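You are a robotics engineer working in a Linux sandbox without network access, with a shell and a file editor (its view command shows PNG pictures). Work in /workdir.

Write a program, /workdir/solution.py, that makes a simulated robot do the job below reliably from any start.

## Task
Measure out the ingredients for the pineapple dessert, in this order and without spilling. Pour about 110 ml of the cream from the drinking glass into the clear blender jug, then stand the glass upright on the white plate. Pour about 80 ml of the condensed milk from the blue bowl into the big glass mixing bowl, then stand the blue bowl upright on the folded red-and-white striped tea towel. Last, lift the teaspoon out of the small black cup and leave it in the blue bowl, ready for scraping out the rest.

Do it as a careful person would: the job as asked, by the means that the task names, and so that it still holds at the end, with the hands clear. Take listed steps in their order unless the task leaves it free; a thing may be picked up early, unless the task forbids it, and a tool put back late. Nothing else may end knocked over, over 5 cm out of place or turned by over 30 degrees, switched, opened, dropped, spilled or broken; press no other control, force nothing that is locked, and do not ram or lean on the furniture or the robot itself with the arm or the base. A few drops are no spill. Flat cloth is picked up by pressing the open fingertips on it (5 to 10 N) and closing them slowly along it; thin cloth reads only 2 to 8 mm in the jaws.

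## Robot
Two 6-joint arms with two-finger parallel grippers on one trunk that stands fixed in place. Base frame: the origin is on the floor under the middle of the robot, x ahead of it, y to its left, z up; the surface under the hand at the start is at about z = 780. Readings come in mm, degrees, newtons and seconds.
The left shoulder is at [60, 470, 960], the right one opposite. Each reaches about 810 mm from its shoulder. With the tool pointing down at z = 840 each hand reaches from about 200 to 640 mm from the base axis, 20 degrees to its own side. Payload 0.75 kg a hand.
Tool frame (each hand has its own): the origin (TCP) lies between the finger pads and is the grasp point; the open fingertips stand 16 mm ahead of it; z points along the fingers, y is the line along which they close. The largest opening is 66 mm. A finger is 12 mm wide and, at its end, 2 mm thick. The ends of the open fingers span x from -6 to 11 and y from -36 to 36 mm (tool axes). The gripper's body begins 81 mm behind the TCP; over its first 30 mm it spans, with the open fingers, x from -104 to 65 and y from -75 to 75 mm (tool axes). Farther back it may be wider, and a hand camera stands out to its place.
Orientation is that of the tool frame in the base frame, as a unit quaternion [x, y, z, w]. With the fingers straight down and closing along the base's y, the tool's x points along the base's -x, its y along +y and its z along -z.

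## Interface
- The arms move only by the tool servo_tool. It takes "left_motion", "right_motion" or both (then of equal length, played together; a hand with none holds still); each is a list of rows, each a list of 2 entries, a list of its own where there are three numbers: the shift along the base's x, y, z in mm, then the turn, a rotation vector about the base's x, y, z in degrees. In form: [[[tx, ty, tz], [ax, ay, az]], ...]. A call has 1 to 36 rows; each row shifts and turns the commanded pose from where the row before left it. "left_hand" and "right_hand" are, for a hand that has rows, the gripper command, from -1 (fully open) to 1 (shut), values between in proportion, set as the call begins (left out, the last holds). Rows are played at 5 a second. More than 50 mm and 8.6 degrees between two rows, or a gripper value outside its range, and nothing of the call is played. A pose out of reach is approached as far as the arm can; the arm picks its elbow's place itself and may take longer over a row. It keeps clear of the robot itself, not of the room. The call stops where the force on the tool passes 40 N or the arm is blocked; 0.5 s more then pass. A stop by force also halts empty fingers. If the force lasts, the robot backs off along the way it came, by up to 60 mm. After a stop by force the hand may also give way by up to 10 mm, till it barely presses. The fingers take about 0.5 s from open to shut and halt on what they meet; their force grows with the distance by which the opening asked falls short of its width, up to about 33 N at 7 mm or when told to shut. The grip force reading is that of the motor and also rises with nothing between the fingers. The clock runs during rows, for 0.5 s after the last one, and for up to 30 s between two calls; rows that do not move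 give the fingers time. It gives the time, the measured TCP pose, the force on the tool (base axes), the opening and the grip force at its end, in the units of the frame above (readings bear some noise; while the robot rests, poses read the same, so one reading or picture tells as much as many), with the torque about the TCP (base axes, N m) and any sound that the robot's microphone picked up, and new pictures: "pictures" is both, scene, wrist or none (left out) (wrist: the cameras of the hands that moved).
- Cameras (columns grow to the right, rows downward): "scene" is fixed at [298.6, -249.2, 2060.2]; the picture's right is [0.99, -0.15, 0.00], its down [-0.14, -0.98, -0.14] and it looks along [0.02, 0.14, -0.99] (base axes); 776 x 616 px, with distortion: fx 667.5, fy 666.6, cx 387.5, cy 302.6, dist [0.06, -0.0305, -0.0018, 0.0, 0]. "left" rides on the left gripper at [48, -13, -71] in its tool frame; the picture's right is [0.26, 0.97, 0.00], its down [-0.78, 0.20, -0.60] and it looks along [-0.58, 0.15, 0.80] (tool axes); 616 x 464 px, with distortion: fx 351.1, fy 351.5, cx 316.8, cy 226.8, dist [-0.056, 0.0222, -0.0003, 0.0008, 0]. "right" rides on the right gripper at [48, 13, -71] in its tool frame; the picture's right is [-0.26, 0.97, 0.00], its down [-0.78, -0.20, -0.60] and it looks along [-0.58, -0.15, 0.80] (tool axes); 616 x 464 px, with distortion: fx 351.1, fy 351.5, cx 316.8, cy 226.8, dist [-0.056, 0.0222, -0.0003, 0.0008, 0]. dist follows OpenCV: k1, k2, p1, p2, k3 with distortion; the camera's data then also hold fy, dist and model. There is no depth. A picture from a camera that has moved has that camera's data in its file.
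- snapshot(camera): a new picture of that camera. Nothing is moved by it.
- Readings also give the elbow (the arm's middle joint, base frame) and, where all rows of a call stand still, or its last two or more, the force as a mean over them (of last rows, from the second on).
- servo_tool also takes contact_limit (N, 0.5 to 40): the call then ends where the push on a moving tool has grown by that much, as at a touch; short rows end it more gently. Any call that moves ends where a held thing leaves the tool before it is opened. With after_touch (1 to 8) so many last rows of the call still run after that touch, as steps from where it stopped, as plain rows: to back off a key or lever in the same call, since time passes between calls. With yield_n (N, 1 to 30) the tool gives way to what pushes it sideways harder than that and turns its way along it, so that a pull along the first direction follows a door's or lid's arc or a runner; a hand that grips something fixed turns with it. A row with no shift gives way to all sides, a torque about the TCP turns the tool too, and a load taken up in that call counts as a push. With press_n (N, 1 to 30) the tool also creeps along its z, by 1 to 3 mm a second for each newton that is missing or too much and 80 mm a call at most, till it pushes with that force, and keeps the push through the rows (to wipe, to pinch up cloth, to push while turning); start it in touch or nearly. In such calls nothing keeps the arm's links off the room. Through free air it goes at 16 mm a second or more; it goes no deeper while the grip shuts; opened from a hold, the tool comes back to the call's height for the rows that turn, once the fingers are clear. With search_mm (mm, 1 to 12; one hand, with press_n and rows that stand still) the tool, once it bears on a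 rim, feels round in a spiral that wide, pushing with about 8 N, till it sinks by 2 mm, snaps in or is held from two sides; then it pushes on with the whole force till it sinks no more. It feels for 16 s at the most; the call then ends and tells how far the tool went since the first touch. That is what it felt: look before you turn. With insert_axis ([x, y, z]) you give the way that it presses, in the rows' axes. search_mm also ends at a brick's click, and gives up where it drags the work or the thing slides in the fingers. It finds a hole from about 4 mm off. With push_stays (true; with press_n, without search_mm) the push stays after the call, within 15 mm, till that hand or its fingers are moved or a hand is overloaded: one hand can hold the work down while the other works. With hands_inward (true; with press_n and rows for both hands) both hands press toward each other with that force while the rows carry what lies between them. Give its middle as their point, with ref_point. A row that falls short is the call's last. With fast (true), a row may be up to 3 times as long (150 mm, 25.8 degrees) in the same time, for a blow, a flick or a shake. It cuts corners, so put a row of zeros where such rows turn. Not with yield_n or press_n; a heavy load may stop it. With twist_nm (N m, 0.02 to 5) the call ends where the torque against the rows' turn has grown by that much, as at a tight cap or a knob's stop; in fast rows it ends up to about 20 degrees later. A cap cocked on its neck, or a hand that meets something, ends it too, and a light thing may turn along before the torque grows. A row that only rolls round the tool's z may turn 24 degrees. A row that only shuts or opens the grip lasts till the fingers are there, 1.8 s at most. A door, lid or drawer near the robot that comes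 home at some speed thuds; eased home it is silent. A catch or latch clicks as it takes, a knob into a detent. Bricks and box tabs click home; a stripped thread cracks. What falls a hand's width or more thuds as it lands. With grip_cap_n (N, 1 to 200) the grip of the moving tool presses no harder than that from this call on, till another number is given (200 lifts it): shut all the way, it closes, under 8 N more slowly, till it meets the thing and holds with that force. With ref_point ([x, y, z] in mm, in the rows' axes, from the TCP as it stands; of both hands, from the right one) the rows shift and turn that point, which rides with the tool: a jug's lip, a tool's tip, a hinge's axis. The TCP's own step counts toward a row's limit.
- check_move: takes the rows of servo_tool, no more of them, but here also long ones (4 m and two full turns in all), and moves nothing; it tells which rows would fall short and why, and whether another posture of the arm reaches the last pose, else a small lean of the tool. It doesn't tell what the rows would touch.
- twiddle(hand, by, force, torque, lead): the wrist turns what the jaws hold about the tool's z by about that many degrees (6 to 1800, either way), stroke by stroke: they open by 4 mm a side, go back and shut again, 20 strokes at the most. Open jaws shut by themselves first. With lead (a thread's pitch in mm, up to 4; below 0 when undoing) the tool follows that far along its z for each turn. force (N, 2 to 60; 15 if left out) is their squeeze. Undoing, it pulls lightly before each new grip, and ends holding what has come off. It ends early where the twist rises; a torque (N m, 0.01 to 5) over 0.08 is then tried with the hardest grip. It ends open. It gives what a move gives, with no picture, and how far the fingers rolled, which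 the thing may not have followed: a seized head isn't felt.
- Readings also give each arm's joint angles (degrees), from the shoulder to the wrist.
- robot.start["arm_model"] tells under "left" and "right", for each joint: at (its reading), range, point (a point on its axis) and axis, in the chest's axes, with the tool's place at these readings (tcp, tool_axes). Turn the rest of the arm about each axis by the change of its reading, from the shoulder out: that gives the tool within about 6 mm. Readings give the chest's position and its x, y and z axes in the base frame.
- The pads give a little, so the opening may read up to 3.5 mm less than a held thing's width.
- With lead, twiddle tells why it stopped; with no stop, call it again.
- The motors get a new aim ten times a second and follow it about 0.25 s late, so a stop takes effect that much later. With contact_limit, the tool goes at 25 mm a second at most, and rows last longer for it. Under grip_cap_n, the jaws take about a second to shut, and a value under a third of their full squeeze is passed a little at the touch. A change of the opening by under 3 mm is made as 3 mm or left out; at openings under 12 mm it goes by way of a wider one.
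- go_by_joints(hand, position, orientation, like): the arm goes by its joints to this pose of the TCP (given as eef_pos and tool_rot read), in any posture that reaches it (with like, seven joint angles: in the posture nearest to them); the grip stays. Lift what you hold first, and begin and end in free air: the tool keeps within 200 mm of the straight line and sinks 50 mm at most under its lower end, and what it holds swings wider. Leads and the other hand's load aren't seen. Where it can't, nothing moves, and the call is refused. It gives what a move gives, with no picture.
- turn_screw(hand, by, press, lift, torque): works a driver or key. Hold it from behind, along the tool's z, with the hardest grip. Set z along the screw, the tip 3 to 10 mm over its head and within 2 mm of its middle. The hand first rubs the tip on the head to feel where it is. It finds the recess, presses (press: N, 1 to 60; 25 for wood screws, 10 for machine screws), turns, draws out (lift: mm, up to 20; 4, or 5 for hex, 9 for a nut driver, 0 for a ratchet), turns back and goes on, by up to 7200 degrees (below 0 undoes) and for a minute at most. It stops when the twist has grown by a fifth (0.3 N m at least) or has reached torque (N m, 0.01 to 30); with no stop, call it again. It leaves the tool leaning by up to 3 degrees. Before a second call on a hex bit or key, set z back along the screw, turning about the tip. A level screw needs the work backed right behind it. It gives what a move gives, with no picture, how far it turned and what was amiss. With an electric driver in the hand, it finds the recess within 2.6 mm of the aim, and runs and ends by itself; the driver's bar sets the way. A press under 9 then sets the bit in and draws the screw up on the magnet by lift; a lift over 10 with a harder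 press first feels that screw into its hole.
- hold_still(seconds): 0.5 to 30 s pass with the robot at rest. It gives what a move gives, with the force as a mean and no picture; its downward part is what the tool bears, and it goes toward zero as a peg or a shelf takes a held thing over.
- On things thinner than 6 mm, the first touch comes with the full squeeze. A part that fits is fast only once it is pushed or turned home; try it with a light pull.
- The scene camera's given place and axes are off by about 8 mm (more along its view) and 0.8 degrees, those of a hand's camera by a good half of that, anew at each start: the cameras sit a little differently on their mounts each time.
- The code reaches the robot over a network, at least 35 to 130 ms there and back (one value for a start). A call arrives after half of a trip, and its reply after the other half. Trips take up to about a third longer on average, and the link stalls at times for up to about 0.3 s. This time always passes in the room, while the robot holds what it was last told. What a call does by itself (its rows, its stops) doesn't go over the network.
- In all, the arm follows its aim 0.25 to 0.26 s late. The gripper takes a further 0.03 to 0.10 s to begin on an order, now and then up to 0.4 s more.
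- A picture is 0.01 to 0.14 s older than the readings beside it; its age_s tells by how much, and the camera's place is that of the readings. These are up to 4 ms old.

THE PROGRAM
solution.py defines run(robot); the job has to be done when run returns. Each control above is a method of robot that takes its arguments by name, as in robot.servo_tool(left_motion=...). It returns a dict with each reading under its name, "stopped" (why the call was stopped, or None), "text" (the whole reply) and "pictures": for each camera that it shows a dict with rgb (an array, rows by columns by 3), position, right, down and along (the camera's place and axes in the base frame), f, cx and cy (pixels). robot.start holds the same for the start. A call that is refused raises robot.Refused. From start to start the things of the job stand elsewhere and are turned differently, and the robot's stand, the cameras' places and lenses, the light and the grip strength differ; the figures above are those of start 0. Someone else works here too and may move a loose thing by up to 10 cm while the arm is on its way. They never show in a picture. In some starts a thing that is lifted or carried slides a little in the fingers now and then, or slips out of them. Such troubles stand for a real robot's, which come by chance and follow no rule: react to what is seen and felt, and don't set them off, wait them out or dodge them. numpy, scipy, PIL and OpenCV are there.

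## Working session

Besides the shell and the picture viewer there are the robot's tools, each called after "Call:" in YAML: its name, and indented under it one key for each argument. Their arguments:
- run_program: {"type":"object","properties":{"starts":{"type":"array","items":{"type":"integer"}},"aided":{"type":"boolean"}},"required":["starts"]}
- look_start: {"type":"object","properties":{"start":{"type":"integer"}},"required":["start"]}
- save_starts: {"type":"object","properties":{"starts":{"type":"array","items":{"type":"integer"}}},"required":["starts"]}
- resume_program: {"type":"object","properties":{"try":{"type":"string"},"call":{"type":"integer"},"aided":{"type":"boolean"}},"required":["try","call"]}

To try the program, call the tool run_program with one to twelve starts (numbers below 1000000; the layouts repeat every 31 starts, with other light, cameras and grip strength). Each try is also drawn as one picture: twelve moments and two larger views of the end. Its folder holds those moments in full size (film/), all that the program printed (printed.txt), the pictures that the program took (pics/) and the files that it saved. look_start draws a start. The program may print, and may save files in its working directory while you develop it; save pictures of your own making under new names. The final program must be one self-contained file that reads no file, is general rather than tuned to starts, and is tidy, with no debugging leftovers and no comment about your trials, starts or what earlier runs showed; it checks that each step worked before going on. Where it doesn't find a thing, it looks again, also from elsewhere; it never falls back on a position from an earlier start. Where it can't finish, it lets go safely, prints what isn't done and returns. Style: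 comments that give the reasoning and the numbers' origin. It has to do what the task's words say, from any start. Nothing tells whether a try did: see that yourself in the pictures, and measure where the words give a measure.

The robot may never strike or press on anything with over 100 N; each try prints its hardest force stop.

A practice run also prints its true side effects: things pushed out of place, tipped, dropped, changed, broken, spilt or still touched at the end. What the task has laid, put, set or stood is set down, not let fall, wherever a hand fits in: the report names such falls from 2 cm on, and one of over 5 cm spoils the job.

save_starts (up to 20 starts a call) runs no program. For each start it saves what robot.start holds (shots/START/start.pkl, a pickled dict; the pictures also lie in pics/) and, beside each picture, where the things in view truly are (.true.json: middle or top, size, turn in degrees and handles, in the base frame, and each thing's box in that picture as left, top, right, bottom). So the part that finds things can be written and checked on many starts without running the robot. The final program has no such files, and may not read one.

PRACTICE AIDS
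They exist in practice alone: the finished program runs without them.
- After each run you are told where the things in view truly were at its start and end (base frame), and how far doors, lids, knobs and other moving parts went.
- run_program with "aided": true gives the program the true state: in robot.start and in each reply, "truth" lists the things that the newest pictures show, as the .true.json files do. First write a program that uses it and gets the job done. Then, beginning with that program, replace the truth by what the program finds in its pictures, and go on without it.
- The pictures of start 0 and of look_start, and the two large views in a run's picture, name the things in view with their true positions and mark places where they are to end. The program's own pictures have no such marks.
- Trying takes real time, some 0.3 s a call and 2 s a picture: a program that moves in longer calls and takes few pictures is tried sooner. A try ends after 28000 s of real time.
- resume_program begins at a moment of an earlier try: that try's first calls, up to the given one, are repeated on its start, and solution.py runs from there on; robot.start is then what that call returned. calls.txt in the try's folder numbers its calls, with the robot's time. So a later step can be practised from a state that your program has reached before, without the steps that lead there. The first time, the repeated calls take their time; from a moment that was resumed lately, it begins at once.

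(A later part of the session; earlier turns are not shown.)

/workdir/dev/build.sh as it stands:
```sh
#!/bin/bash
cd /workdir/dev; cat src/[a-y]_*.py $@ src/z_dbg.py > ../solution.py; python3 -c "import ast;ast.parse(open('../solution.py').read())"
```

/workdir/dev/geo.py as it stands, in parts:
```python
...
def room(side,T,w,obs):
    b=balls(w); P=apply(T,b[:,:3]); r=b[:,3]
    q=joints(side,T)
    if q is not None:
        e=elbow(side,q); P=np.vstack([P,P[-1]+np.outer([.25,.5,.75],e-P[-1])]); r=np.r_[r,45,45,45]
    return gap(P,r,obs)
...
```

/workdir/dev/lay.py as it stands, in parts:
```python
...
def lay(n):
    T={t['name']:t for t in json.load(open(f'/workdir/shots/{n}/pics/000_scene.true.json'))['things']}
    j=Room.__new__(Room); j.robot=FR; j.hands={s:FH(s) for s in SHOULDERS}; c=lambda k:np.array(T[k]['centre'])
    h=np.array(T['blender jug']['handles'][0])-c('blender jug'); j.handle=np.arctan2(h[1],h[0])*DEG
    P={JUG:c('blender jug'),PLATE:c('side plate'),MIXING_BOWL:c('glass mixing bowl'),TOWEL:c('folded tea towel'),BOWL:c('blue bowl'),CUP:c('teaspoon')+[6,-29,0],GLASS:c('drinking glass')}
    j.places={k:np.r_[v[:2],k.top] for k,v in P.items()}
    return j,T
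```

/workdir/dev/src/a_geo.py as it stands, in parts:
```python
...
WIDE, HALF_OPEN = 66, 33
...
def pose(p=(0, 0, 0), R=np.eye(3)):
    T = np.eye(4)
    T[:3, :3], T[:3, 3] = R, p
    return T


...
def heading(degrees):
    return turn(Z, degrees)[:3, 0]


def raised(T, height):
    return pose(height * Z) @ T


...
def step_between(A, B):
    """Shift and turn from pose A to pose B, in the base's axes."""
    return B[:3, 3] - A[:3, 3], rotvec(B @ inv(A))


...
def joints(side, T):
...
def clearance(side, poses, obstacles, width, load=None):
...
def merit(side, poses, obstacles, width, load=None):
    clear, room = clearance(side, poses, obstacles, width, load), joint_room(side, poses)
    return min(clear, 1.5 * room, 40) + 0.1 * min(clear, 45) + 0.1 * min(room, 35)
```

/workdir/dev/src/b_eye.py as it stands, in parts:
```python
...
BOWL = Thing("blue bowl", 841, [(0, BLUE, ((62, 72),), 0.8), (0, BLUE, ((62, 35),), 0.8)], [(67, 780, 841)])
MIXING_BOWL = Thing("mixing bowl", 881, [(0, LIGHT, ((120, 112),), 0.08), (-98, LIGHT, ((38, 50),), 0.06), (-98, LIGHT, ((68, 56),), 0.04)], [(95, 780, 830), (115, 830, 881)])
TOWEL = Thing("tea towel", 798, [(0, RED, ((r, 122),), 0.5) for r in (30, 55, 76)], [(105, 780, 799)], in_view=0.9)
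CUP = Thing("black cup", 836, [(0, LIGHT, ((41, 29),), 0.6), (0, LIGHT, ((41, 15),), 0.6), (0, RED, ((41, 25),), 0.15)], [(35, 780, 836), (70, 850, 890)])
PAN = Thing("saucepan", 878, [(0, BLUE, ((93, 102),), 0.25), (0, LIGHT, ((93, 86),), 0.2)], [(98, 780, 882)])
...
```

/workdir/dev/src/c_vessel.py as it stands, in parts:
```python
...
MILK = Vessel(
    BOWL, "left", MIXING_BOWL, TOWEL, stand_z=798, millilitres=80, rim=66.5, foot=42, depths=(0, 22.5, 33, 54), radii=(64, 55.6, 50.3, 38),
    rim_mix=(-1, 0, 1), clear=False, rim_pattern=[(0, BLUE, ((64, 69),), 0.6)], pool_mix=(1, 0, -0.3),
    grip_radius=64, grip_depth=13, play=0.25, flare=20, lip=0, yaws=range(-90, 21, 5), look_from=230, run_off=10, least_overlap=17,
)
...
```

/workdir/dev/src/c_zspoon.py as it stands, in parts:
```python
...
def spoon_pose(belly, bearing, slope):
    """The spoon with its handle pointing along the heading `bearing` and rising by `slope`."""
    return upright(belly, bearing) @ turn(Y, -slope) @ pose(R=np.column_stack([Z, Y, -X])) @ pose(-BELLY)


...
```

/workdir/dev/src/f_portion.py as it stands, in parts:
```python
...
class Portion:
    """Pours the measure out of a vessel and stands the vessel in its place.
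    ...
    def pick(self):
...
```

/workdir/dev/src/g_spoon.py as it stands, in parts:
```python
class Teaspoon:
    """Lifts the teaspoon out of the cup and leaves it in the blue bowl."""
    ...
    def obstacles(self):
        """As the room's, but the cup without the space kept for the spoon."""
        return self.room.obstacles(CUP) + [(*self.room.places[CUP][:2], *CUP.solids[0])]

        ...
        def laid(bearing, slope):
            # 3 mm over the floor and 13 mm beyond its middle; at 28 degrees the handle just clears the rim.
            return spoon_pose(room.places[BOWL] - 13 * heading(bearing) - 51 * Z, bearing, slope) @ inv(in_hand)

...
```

```bash
cd /workdir; cat dev/src/g_spoon.py dev/src/y_run.py dev/src/z_dbg.py
```

```text
class Teaspoon:
    """Lifts the teaspoon out of the cup and leaves it in the blue bowl."""

    def __init__(self, room, bowl):
        self.room, self.bowl, self.hand = room, bowl, bowl.hand

    def obstacles(self):
        """As the room's, but the cup without the space kept for the spoon."""
        return self.room.obstacles(CUP) + [(*self.room.places[CUP][:2], *CUP.solids[0])]

    def find(self, fell_at):
        """The spoon's pose: leaning in the cup or, after a fall, perhaps lying on the table."""
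        self.room.survey([CUP])
        self.room.spot(self.room.scene(), [PAN, MIXING_BOWL, JUG])
        cup = self.room.places[CUP]
        for camera in self.room.views():
            # In the cup its head lies 16 mm beyond the middle and 51 mm below the rim.
            score, S = find_spoon(camera, [spoon_pose(cup - 16 * heading(b) - 51 * Z, b, 38) for b in range(0, 360, 4)], 12, 2)
            if score < 0.6 and fell_at is not None:
                score, S = find_spoon(camera, [spoon_pose(fell_at - 70 * heading(b), b, -4) for b in range(0, 360, 6)], 200, 3)
            log("find", score, S[:3, 3], -S[:3, 2] * DEG)
            if score >= 0.6:
                return S
        raise Unseen("cannot find the teaspoon")

    def sight(self, S, reach=20):
        camera = self.hand.look().seen_from(inv(self.hand.at))
        end = pose(S[:3, 3])
        score, S = find_spoon(camera, [end @ turn(Z, b) @ inv(end) @ S for b in range(-12, 13, 4)], reach, 1.5)
        if score < 0.55:
            raise Unseen("cannot make out the teaspoon")
        S = fit_spoon(camera, S)
        log("spoon", score, S[:3, 3], -S[:3, 2] * DEG)
        return S

    def pick(self, S):
        """Pinch the handle by its edges and draw the spoon out; returns its pose in the tool frame."""
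        hand, lying = self.hand, S[2, 3] < TABLE + 30
        if lying:  # from above, the fingertips 8 mm short of the table
            grips = [pose(30 * Z) @ turn(Y, -pitch) @ turn(Z, flip) @ pose(-22 * Z) for pitch in range(60, 121, 15) for flip in (0, 180)]
        else:  # steeper than the handle to clear the mixing bowl, and rolled about it where reach is short
            grips = [pose((-3, 0, 16)) @ turn(Z, roll) @ turn(Y, -pitch) for pitch in range(20, 41, 5) for roll in range(-30, 31, 10)]
        out = 80 * Z - 30 * S[:3, 2] * [1, 1, 0]  # up and a little back, so that the head leaves the cup's far wall

        def view(G):
            return hand.view(S @ G @ turn(Y, 15), apply(S, 20 * Z), 200)

        def merit_of(G):
            poses = [view(G), S @ G @ pose(-55 * Z), S @ G, pose(out) @ S @ G]
            return merit(hand.side, poses, self.obstacles(), HALF_OPEN) - 12 * abs(G[0, 1])

        G = best_of(grips, merit_of, "grip the teaspoon")
        log("grip", rotvec(G))
        self.room.travel(hand, view(G))
        S = hand.close_in(self.sight(S, 60), lambda back: G @ pose(-back * Z), self.sight, "teaspoon")
        if lying:
            hand.lower_until_borne(25)
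        in_hand = inv(hand.at) @ S
        hand.shut_on("teaspoon", apply(in_hand, SPOON))
        hand.reach(pose(out) @ hand.at, 10, 10)
        return in_hand

    def sight_bowl(self):
        """Note where the bowl stands now, and return the picture in the bowl's frame."""
        hand, camera = self.hand, self.hand.look()
        seen = sight_vessel(MILK, camera, inv(hand.at) @ pose(self.room.places[BOWL]), hand.up, True)
        log("standing", seen, apply(hand.at, seen.V[:3, 3]))
        if seen.rim_share < 0.25:
            raise Unseen("cannot make out the blue bowl")
        self.room.places[BOWL] = apply(hand.at, seen.V[:3, 3])
        return camera.seen_from(seen.V)

    def lay(self, in_hand):
        """Lay the head on the bowl's floor and the handle on its rim."""
        hand, room = self.hand, self.room

        def laid(bearing, slope):
            # 3 mm over the floor and 13 mm beyond its middle; at 28 degrees the handle just clears the rim.
            return spoon_pose(room.places[BOWL] - 13 * heading(bearing) - 51 * Z, bearing, slope) @ inv(in_hand)

        def merit_of(option):
            poses = [raised(laid(*option), height) for height in (0, 75)] + [laid(*option) @ pose(-50 * Z)]
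            return merit(hand.side, poses, room.obstacles(BOWL, TOWEL), 50) - option[1] + 28

        for _ in range(3):
            place, option = room.places[BOWL], best_of(product(range(0, 360, 10), (28, 32, 36)), merit_of, "lay down the teaspoon")
            log("lay", option)
            room.carry(hand, raised(laid(*option), 75), self.obstacles())
            self.sight_bowl()
            if norm(room.places[BOWL] - place) < 25:
                break
        for height in (40, 12):
            hand.reach(raised(laid(*option), height), 10, 4)
            with suppress(Unseen):  # close up, only the near half of the rim is in the picture
                self.sight_bowl()
        hand.reach(laid(*option), 6, 4)
        hand.release()
        hand.play([], opening=50, still=2)
        hand.reach(raised(hand.at @ pose(-50 * Z), 25), 10, 15)

    def in_bowl(self):
        self.room.travel(self.hand, self.bowl.view_of(self.bowl.facing(), MILK.look_from))
        return crosses_rim(self.sight_bowl())

    def run(self):
        hand, fell_at = self.hand, None
        for _ in range(ATTEMPTS):
            try:
                if hand.held is None:
                    if fell_at is not None and self.in_bowl():
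                        return self.room.park(hand)
                    self.room.park(hand)
                    in_hand = self.pick(self.find(fell_at))
                self.lay(in_hand)
            except Trouble as trouble:
                print(f"Trying again: {trouble}.")
                if isinstance(trouble, Dropped):
                    fell_at = np.r_[hand.at[:2, 3], TABLE]
                if hand.held is None:
                    self.room.withdraw(hand)
                else:
                    hand.reach(raised(hand.at, 40), 10, 15)
                    self.room.spot(self.room.scene(), [BOWL], BOWL.in_view)
            else:
                fell_at = np.r_[hand.at[:2, 3], TABLE]
        raise Trouble("too many attempts with the teaspoon")


def run(robot):
    room = Room(robot)
    cream, milk = Portion(room, CREAM), Portion(room, MILK)
    steps = [
        ("pouring the cream into the jug and standing the glass on the plate", cream),
        ("pouring the condensed milk into the mixing bowl and standing the blue bowl on the towel", milk),
        ("leaving the teaspoon in the blue bowl", Teaspoon(room, milk)),
    ]
    try:
        for hand in room.hands.values():
            room.park(hand)
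        room.survey(THINGS)
        room.spot(room.scene(), [PAN])
        while steps:
            steps[0][1].run()
            steps.pop(0)
        print("Done.")
    except (Trouble, robot.Refused) as trouble:
        print(f"Stopped: {trouble}.")
        for hand in room.hands.values():
            with suppress(Trouble):
                if hand.held is not None:
                    hand.lower_until_borne(350)
            with suppress(Trouble):
                room.withdraw(hand)
        for description, _ in steps:
            print(f"Not done: {description}.")


# ---------------- development hooks ----------------
import pickle as _pickle, traceback as _tb, sys as _sys
np.set_printoptions(precision=1, suppress=True, linewidth=220)
_LOG = []; _NOTES = []
def _fmt(a):
    if isinstance(a, (float, np.floating)): return '%.2f' % a
    if isinstance(a, Sighting): return 'p %s ax %s lev %.2f up %s share %.2f %.2f' % (a.V[:3, 3], a.V[:3, 2] * DEG, a.level, a.up * DEG, a.rim_share, a.pool_share)
    if isinstance(a, (list, tuple)): return '[' + ' '.join(map(_fmt, a)) + ']'
    return str(a)
def log(*a):
    print('#%d' % len(_LOG), *map(_fmt, a)); _NOTES.append((len(_LOG), a[0], [x.__dict__ if isinstance(x, Sighting) else x for x in a[1:]]))
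class _Proxy:
    def __init__(s, robot): s._r = robot; s.start = robot.start; s.Refused = robot.Refused; s._keep('start', {}, robot.start)
    def _keep(s, name, kw, r):
        f = _sys._getframe(2); where = []
        while f and f.f_code.co_name not in ('run', '<module>'): where.append(f.f_code.co_name); f = f.f_back
        e = {k: v for k, v in r.items() if k != 'pictures'}
        e['pictures'] = {c: dict(p, rgb=cv2.imencode('.png', p['rgb'])[1]) for c, p in (r.get('pictures') or {}).items()}
        _LOG.append(dict(call=name, kw=kw, reply=e, where='<'.join(where)))
        if r.get('stopped'): print('#%d STOPPED' % len(_LOG), r['stopped'])
        for l in r.get('text', '').split('\n'):
            if 'sound' in l or 'reach' in l: print('#%d' % len(_LOG), l[:200])
    def __getattr__(s, name):
        def call(**kw):
            r = getattr(s._r, name)(**kw); s._keep(name, kw, r); return r
        return call
_run = run
def run(robot):
    try: _run(_Proxy(robot))
    except Exception: _tb.print_exc(file=_sys.stdout)
    _pickle.dump((_LOG, _NOTES), open('log.pkl', 'wb'))
```

```bash
cd /workdir/dev; cat t22.py lay.py; cat util.py v.py tr.py
```

```text
from lay import *
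import util
seen=set()
for n in range(31):
    room,T=lay(n); cup=room.places[CUP]; key=tuple(np.r_[cup,room.places[MIXING_BOWL],room.places[TOWEL]].round())
    if key in seen: continue
    seen.add(key); room.places[PAN]=np.r_[cup[:2]+[158,29],878]; room.places[BOWL]=room.places[TOWEL]*[1,1,0]+857*Z
    out=[]
    def lg(*a):
        if a[0]=='best': out.append('%s %.0f'%(a[1][:4],a[2]))
        if a[0]=='travel': out.append('tr %.0f'%a[1])
        if a[0] in('grip','lay'): out.append(str(a[1]))
        if a[0]=='carry': out.append('carry %.0f %s'%(a[2],a[1][1:]))
    util.log=lg
    sp=Teaspoon(room,Portion(room,MILK)); h=sp.hand; sp.sight=lambda S,r=0:S; sp.sight_bowl=lambda:None
    h.shut_on=lambda n,o:(setattr(h,'held',o),setattr(h,'width',8),out.append('elbow %.0f'%joints('left',h.at)[2]))
    try: sp.lay(sp.pick(spoon_pose(cup-16*heading(104)-51*Z,104,38)))
    except Trouble as e: out.append('!!!!'+str(e))
    print(n,' | '.join(out))
from util import *
class FH(Hand):
    def __init__(s,side): s.side=side; s.mount=mount_of(side); s.lean=np.eye(4); s.held=None; s.width=66; s.reading=s.aim=tool_at(side,[35*(1 if side=='left' else -1),-15,95,0,100,0])
    def play(s,aims,**k):
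        if len(aims): s.reading=s.aim=aims[-1]
class FR:
    start={'pictures':{'scene':{'position':[298.6,-249.2,2060.2]}}}
def lay(n):
    T={t['name']:t for t in json.load(open(f'/workdir/shots/{n}/pics/000_scene.true.json'))['things']}
    j=Room.__new__(Room); j.robot=FR; j.hands={s:FH(s) for s in SHOULDERS}; c=lambda k:np.array(T[k]['centre'])
    h=np.array(T['blender jug']['handles'][0])-c('blender jug'); j.handle=np.arctan2(h[1],h[0])*DEG
    P={JUG:c('blender jug'),PLATE:c('side plate'),MIXING_BOWL:c('glass mixing bowl'),TOWEL:c('folded tea towel'),BOWL:c('blue bowl'),CUP:c('teaspoon')+[6,-29,0],GLASS:c('drinking glass')}
    j.places={k:np.r_[v[:2],k.top] for k,v in P.items()}
    return j,T
import glob,pickle,json,sys,time
exec(''.join(open(f).read() for f in sorted(glob.glob('/workdir/dev/src/[a-y]_*.py'))))
np.set_printoptions(precision=1,suppress=True,linewidth=220)
def log(*a): pass
def rundir(k): return sorted(glob.glob(f'/workdir/runs/{k}*' if '_' not in k else f'/workdir/runs/{k}'))[0]
def unpic(p): return dict(p,rgb=cv2.imdecode(p['rgb'],1))
class Shot: pass
def shots(k):
    LOG,NOTES=pickle.load(open(rundir(k)+'/log.pkl','rb')); st=LOG[0]['reply']
    M={s:fit_mount(s,Camera(unpic(st['pictures'][s])),st[s+'_width']) for s in('left','right')}; out=[]; last=st
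    for i,e in enumerate(LOG):
        r=e['reply']
        if 'time_s' in r: last=r
        for c,p in r['pictures'].items():
            s=Shot(); s.i=i+1; s.side=c; s.where=e['where']; s.pic=p; s.t=last['time_s']; s.last=last; s.truth={t['name']:t for t in r.get('truth',[])}
            s.notes=[n[1:] for n in NOTES if n[0]==i+1]
            if c!='scene':
                s.T=pose(last[c+'_eef_pos'],Rotation.from_quat(last[c+'_tool_rot']).as_matrix()); s.width=last[c+'_width']; s.M=M[c]
            out.append(s)
    return out
def camof(s,hide=True):
    c=Camera(unpic(s.pic))
    if s.side=='scene': return c
    c=c.placed(s.M)
    if hide: c.hide(finger_outlines(c,s.width))
    return c
def draw(cam,curves=(),sc=1,text=''):
    im=cv2.resize(np.nan_to_num(cam.rgb,nan=60).astype(np.uint8),None,fx=sc,fy=sc,interpolation=cv2.INTER_CUBIC)
    cols=[(255,0,0),(0,255,0),(255,0,255),(255,255,0),(0,0,255)]
    for i,c in enumerate(curves):
        uv=cam.project(c) if c.shape[-1]==3 else c
        for u,v in uv:
            if np.isfinite(u) and abs(u)<5000 and abs(v)<5000: cv2.circle(im,(int(round((u+.5)*sc-.5)),int(round((v+.5)*sc-.5))),1,cols[i%5],-1)
    cv2.putText(im,text,(5,im.shape[0]-10),0,.7,(255,255,0),2)
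    return im
def sheet(f,ims,n,sc=1):
    h,w=ims[0].shape[:2]
    ims=[cv2.resize(i,(int(w*sc),int(h*sc)),interpolation=cv2.INTER_AREA if sc<1 else cv2.INTER_CUBIC) for i in ims]
    while len(ims)%n: ims.append(ims[0]*0)
    cv2.imwrite(f,np.vstack([np.hstack(ims[i:i+n]) for i in range(0,len(ims),n)])[...,::-1],[cv2.IMWRITE_JPEG_QUALITY,92])
def overlay(s,v,d,hide=False,sc=1):
    c=camof(s,hide).seen_from(d['V']); u=d['up']@d['V'][:3,:3]
    return draw(c,[ring(v.rim,0,AROUND[::2])]+([v.shore(d['level'],-u[:2]/u[2],AROUND[::2])] if d['level'] else []),sc,'#%d %.1f'%(s.i,d['level']))
from util import *
k=sys.argv[1]; want=[int(a) for a in sys.argv[2].split(',')] if len(sys.argv)>2 and sys.argv[2]!='all' else None
ims=[]
for s in shots(k):
    if s.side=='scene' or (want and s.i not in want): continue
    v=CREAM if s.side=='right' else MILK
    ds=[n[1][0] for n in s.notes if n[0] in('standing','held')]
    if ds: ims.append(overlay(s,v,ds[0]))
    elif want: ims.append(draw(camof(s,False),text='#%d'%s.i))
n=int(sys.argv[3]) if len(sys.argv)>3 else 2
sheet('s.jpg',ims,n,float(sys.argv[4]) if len(sys.argv)>4 else 1)
print(len(ims))
from util import *
LOG,NOTES=pickle.load(open(rundir(sys.argv[1])+'/log.pkl','rb')); side=sys.argv[2]; a,b=map(int,sys.argv[3].split('-'))
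aim=None
for i,e in enumerate(LOG):
    r=e['reply']
    if 'time_s' not in r: continue
    T=pose(r[side+'_eef_pos'],Rotation.from_quat(r[side+'_tool_rot']).as_matrix())
    if aim is None: aim=T
    for sh,ro in e['kw'].get(side+'_motion',[]): aim=stepped(aim,np.array(sh),np.array(ro))
    if r.get('stopped'): aim=T
    if a<=i+1<=b: print(i+1,'%.1f'%r['time_s'],e['where'][:22].ljust(22),T[:3,3],'aim-',*step_between(T,aim),'F',np.array(r[side+'_ft_force']),'w',r[side+'_width'],r[side+'_gripper_force'],'STOP'*bool(r.get('stopped')))
```

View /workdir/start0/pics/000_scene.png

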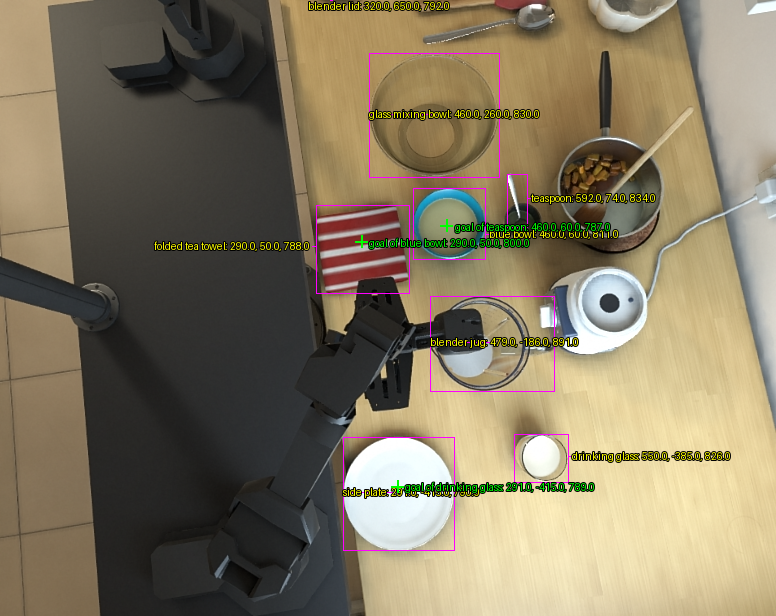

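```bash
cd /workdir/dev; python3 - <<'E'
import re
p='src/g_spoon.py'; s=open(p).read()
s=s.replace("""            poses = [raised(laid(*option), height) for height in (0, 75)] + [laid(*option) @ pose(-50 * Z)]
            return merit(hand.side, poses, room.obstacles(BOWL, TOWEL), 50) - option[1] + 28
""","""            T = laid(*option)
            turning = norm(step_between(hand.at, T)[1])
            return merit(hand.side, [raised(T, 75), T, T @ pose(-50 * Z)], room.obstacles(BOWL, TOWEL), 50) - (option[1] - 28) - turning / 6
""")
s=s.replace("""            return merit(hand.side, poses, self.obstacles(), HALF_OPEN) - 12 * abs(G[0, 1])""","""            return merit(hand.side, poses, self.obstacles(), HALF_OPEN) - 12 * abs(G[0, 1]) - 10 * abs(G[0, 2])""")
open(p,'w').write(s)
E
python3 t22.py
```

```text
0 grip 17 | [  2.6 -29.9   9.8] | tr 72 | elbow 51 | lay  31 | (150, 36) | carry -158 (0.5, 0)
1 grip 23 | [  0. -30.   0.] | tr 78 | elbow 56 | lay  35 | (80, 36) | carry 28 (0, 0)
3 grip 29 | [ 10.5 -39.1  28.8] | tr 72 | elbow 58 | lay  32 | (40, 32) | carry 27 (0.5, 0)
7 grip 8 | [  0. -35.   0.] | tr 78 | elbow 50 | lay  43 | (80, 28) | carry 26 (0.5, 0)
9 grip 20 | [  2.6 -29.9   9.8] | tr 73 | elbow 51 | lay  33 | (70, 36) | carry 28 (0, 0)
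11 grip 32 | [  3.1 -34.9   9.7] | tr 77 | elbow 58 | lay  34 | (70, 36) | carry 28 (0, 0)
12 grip 36 | [  0. -20.   0.] | tr 81 | elbow 65 | lay  31 | (170, 32) | carry -158 (0, 0)
14 grip 34 | [  0. -20.   0.] | tr 81 | elbow 56 | lay  31 | (180, 32) | carry -158 (0, 0)
15 grip 33 | [  2.6 -29.9   9.8] | tr 78 | elbow 62 | lay  31 | (70, 36) | carry 28 (0, 0)
16 grip 8 | [  5.2 -29.7  19.5] | tr 66 | elbow 47 | lay  38 | (160, 28) | carry -158 (0, 0)
17 grip 32 | [  3.1 -34.9   9.7] | tr 77 | elbow 58 | lay  36 | (70, 32) | carry 27 (0, 0)
18 grip 26 | [  3.1 -34.9   9.7] | tr 77 | elbow 58 | lay  39 | (70, 28) | carry 27 (0.5, 0)
20 grip 32 | [  3.1 -34.9   9.7] | tr 77 | elbow 58 | lay  34 | (70, 36) | carry 28 (0, 0)
22 grip 32 | [  3.1 -34.9   9.7] | tr 77 | elbow 58 | lay  34 | (70, 36) | carry 28 (0, 0)
25 grip 29 | [  3.1 -34.9   9.7] | tr 77 | elbow 58 | lay  34 | (70, 36) | carry 28 (0, 0)
26 grip 32 | [  3.1 -34.9   9.7] | tr 77 | elbow 58 | lay  37 | (70, 32) | carry 27 (0, 0)
27 grip 32 | [  3.1 -34.9   9.7] | tr 77 | elbow 58 | lay  34 | (70, 36) | carry 28 (0, 0)
29 grip 32 | [  3.1 -34.9   9.7] | tr 77 | elbow 58 | lay  37 | (70, 32) | carry 27 (0, 0)
30 grip 32 | [  3.1 -34.9   9.7] | tr 77 | elbow 58 | lay  35 | (70, 32) | carry 27 (0, 0)
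```

```bash
cd /workdir/dev; cat > t23.py <<'E'
from lay import *
import util
for n in (0,1,12,16):
    room,T=lay(n); cup=room.places[CUP]
    room.places[PAN]=np.r_[cup[:2]+[158,29],878]; room.places[BOWL]=room.places[TOWEL]*[1,1,0]+857*Z
    sp=Teaspoon(room,Portion(room,MILK)); h=sp.hand; sp.sight=lambda S,r=0:S; sp.sight_bowl=lambda:None
    h.shut_on=lambda n,o:(setattr(h,'held',o),setattr(h,'width',8))
    ih=sp.pick(spoon_pose(cup-16*heading(104)-51*Z,104,38))
    print(n,'cup',cup,'bowl',room.places[BOWL],'mix',room.places[MIXING_BOWL],'q',joints('left',h.at))
    for b in range(0,360,20):
        T=spoon_pose(room.places[BOWL]-13*heading(b)-51*Z,b,30)@inv(ih)
        print('   ',b,joints('left',T),'clear %.0f'%clearance('left',[T,T@pose(-50*Z)],room.obstacles(BOWL,TOWEL),50))
E
python3 t23.py | head -60
```

```text
0 cup [598.  45. 836.] bowl [290.  50. 857.] mix [460. 260. 881.] q [ -28.7   42.5   49.6  -13.6   69.3 -122.3]
    0 [-44.   55.5  41.2 -24.9 101.5 -37.8] clear 15
    20 [-40.4  41.   68.8 -29.   82.6 -46.1] clear 19
    40 [-38.4  29.5  89.8 -34.   66.1 -55.5] clear 15
    60 [-39.1  19.2 107.2 -39.2  50.  -66.8] clear 15
    80 [-43.6  10.5 120.9 -42.1  33.7 -83.7] clear 18
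    100 [ -53.     4.7  129.4  -28.6   18.4 -120.6] clear 51
    120 [-65.5   3.8 130.7  26.7  17.4 158.3] clear 44
    140 [-76.4   8.2 124.5  43.2  32.6 116.9] clear 34
    160 [-82.5  16.1 112.3  40.2  49.   98.5] clear 28
    180 [-84.3  25.9  96.   34.3  65.   86.3] clear 30
    200 [-83.1  36.9  76.4  28.5  80.9  76.1] clear 37
    220 [-79.9  49.9  52.   23.4  98.2  66.6] clear 40
    240 [-75.6  70.4  12.   20.1 122.1  58.8] clear 51
    260 [-70.5  70.8  12.   12.3 125.8  41.5] clear 52
    280 [-65.   71.   12.    3.3 127.6  23.6] clear 19
    300 [-59.4  71.1  12.   -5.9 127.2   5.6] clear -30
    320 [-53.9  70.9  12.  -14.5 124.8 -11.9] clear -22
    340 [-48.7  70.6  12.  -21.7 120.6 -28.6] clear 41
1 cup [598.  95. 836.] bowl [290. 100. 857.] mix [460. 310. 881.] q [ -22.8   40.2   53.5  -18.2   73.5 -123.6]
    0 [-41.7  48.4  54.6 -19.7  99.7 -41.1] clear -30
    20 [-37.2  37.5  75.  -24.9  85.3 -51.1] clear 4
    40 [-34.   27.2  93.4 -30.5  71.2 -60.9] clear 15
    60 [-33.   17.3 110.1 -36.6  56.9 -71.3] clear 15
    80 [-35.5   7.9 124.5 -42.4  42.  -84.7] clear 18
    100 [ -43.4    0.3  135.   -42.6   26.1 -107.7] clear 43
    120 [ -56.8   -3.3  139.5   -6.7   14.  -170.6] clear 51
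    140 [-70.7  -0.8 136.4  40.5  23.1 114.7] clear 39
    160 [-79.7   6.3 126.8  43.2  39.1  87.9] clear 34
    180 [-83.2  15.5 113.   37.8  54.2  73.5] clear 36
    200 [-82.7  25.3  96.7  31.6  68.6  62.7] clear 33
    220 [-79.8  35.6  78.5  25.9  82.7  53. ] clear 37
    240 [-75.5  46.3  58.6  20.7  97.   43. ] clear 47
    260 [-70.3  58.8  34.6  15.5 112.5  32.3] clear 6
    280 [-64.6  70.3  12.    9.5 126.4  19.1] clear -30
    300 [-58.7  70.4  12.    0.8 127.6   1.6] clear -38
    320 [-52.7  70.4  12.   -7.9 126.8 -15.8] clear -38
    340 [-47.   61.9  28.5 -14.6 116.1 -30.3] clear -38
12 cup [598.  95. 836.] bowl [290. 100. 857.] mix [345. 349. 881.] q [ -20.1   36.2   63.8  -29.2   64.  -114.8]
    0 [-39.8  56.1  43.7 -26.1 110.9 -42.5] clear -30
    20 [-34.5  42.3  70.2 -31.6  92.9 -48.9] clear 13
    40 [-30.5  30.6  91.9 -38.5  76.7 -54.8] clear 14
    60 [-28.7  19.6 111.2 -47.5  60.7 -60.2] clear -8
    80 [-30.8   9.2 128.  -59.5  44.2 -65.7] clear -8
    100 [-39.5   0.2 140.8 -76.3  25.4 -72. ] clear -8
    120 [ -56.3   -4.2  146.4 -132.2    3.2  -44.9] clear 18
    140 [-74.1  -1.1 142.5  80.3  21.5  73. ] clear 38
    160 [-84.5   7.3 130.8  62.2  40.9  66.8] clear 35
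    180 [-87.5  17.6 114.5  49.4  57.7  61.2] clear 37
    200 [-86.3  28.5  95.6  40.   73.7  55.9] clear 35
    220 [-82.6  40.1  74.5  32.8  89.8  50. ] clear 37
    240 [-77.5  53.2  49.4  27.  107.2  43.6] clear 38
    260 [-71.6  72.2  12.   23.4 129.9  38. ] clear 7
    280 [-65.3  72.4  12.   13.1 133.9  20.5] clear -30
    300 [-58.7  72.5  12.    1.1 135.5   1.8] clear -40
    320 [-52.2  72.5  12.  -10.9 134.4 -17.1] clear -40
    340 [-45.8  72.2  12.  -21.7 130.8 -34.9] clear -30
16 cup [648.  95. 836.] bowl [340. 100. 857.] mix [510. 310. 881.] q [ -22.7   45.3   45.1  -13.3   67.8 -108.5]
    0 [-35.6  54.7  43.5 -26.6 101.3 -21.7] clear 16
    20 [-31.5  41.   69.7 -30.9  83.  -29.2] clear 12
```

```bash
cd /workdir/dev; python3 - <<'E'
p='src/g_spoon.py'; s=open(p).read()
s=s.replace("""            turning = norm(step_between(hand.at, T)[1])
""","""            turning = np.abs(joints(hand.side, T) - joints(hand.side, hand.at)).max()
""").replace("- turning / 6","- max(turning - 90, 0) / 2")
open(p,'w').write(s)
E
python3 t22.py; ./build.sh
```

```text
0 grip 17 | [  2.6 -29.9   9.8] | tr 72 | elbow 51 | lay  37 | (50, 36) | carry 28 (0, 0)
1 grip 23 | [  0. -30.   0.] | tr 78 | elbow 56 | lay  39 | (80, 36) | carry 28 (0, 0)
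3 grip 29 | [ 10.5 -39.1  28.8] | tr 72 | elbow 58 | lay  43 | (30, 32) | carry 27 (0.5, 0)
7 grip 8 | [  0. -35.   0.] | tr 78 | elbow 50 | lay  47 | (80, 28) | carry 26 (0.5, 0)
9 grip 20 | [  2.6 -29.9   9.8] | tr 73 | elbow 51 | lay  39 | (70, 36) | carry 28 (0, 0)
11 grip 32 | [  3.1 -34.9   9.7] | tr 77 | elbow 58 | lay  40 | (50, 36) | carry 28 (0, 0)
12 grip 36 | [  0. -20.   0.] | tr 81 | elbow 65 | lay  30 | (30, 32) | carry 26 (0, 0)
14 grip 34 | [  0. -20.   0.] | tr 81 | elbow 56 | lay  42 | (30, 28) | carry 26 (0, 40)
15 grip 33 | [  2.6 -29.9   9.8] | tr 78 | elbow 62 | lay  37 | (60, 36) | carry 29 (0, 0)
16 grip 8 | [  5.2 -29.7  19.5] | tr 66 | elbow 47 | lay  38 | (60, 36) | carry 27 (0, 0)
17 grip 32 | [  3.1 -34.9   9.7] | tr 77 | elbow 58 | lay  48 | (20, 28) | carry 26 (0, 40)
18 grip 26 | [  3.1 -34.9   9.7] | tr 77 | elbow 58 | lay  48 | (20, 28) | carry 26 (0, 40)
20 grip 32 | [  3.1 -34.9   9.7] | tr 77 | elbow 58 | lay  40 | (40, 36) | carry 28 (0, 0)
22 grip 32 | [  3.1 -34.9   9.7] | tr 77 | elbow 58 | lay  40 | (40, 36) | carry 28 (0, 0)
25 grip 29 | [  3.1 -34.9   9.7] | tr 77 | elbow 58 | lay  44 | (20, 32) | carry 26 (0, 0)
26 grip 32 | [  3.1 -34.9   9.7] | tr 77 | elbow 58 | lay  43 | (70, 32) | carry 27 (0, 0)
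27 grip 32 | [  3.1 -34.9   9.7] | tr 77 | elbow 58 | lay  48 | (20, 28) | carry 26 (0, 40)
29 grip 32 | [  3.1 -34.9   9.7] | tr 77 | elbow 58 | lay  48 | (20, 28) | carry 26 (0, 40)
30 grip 32 | [  3.1 -34.9   9.7] | tr 77 | elbow 58 | lay  41 | (70, 32) | carry 27 (0, 0)
```

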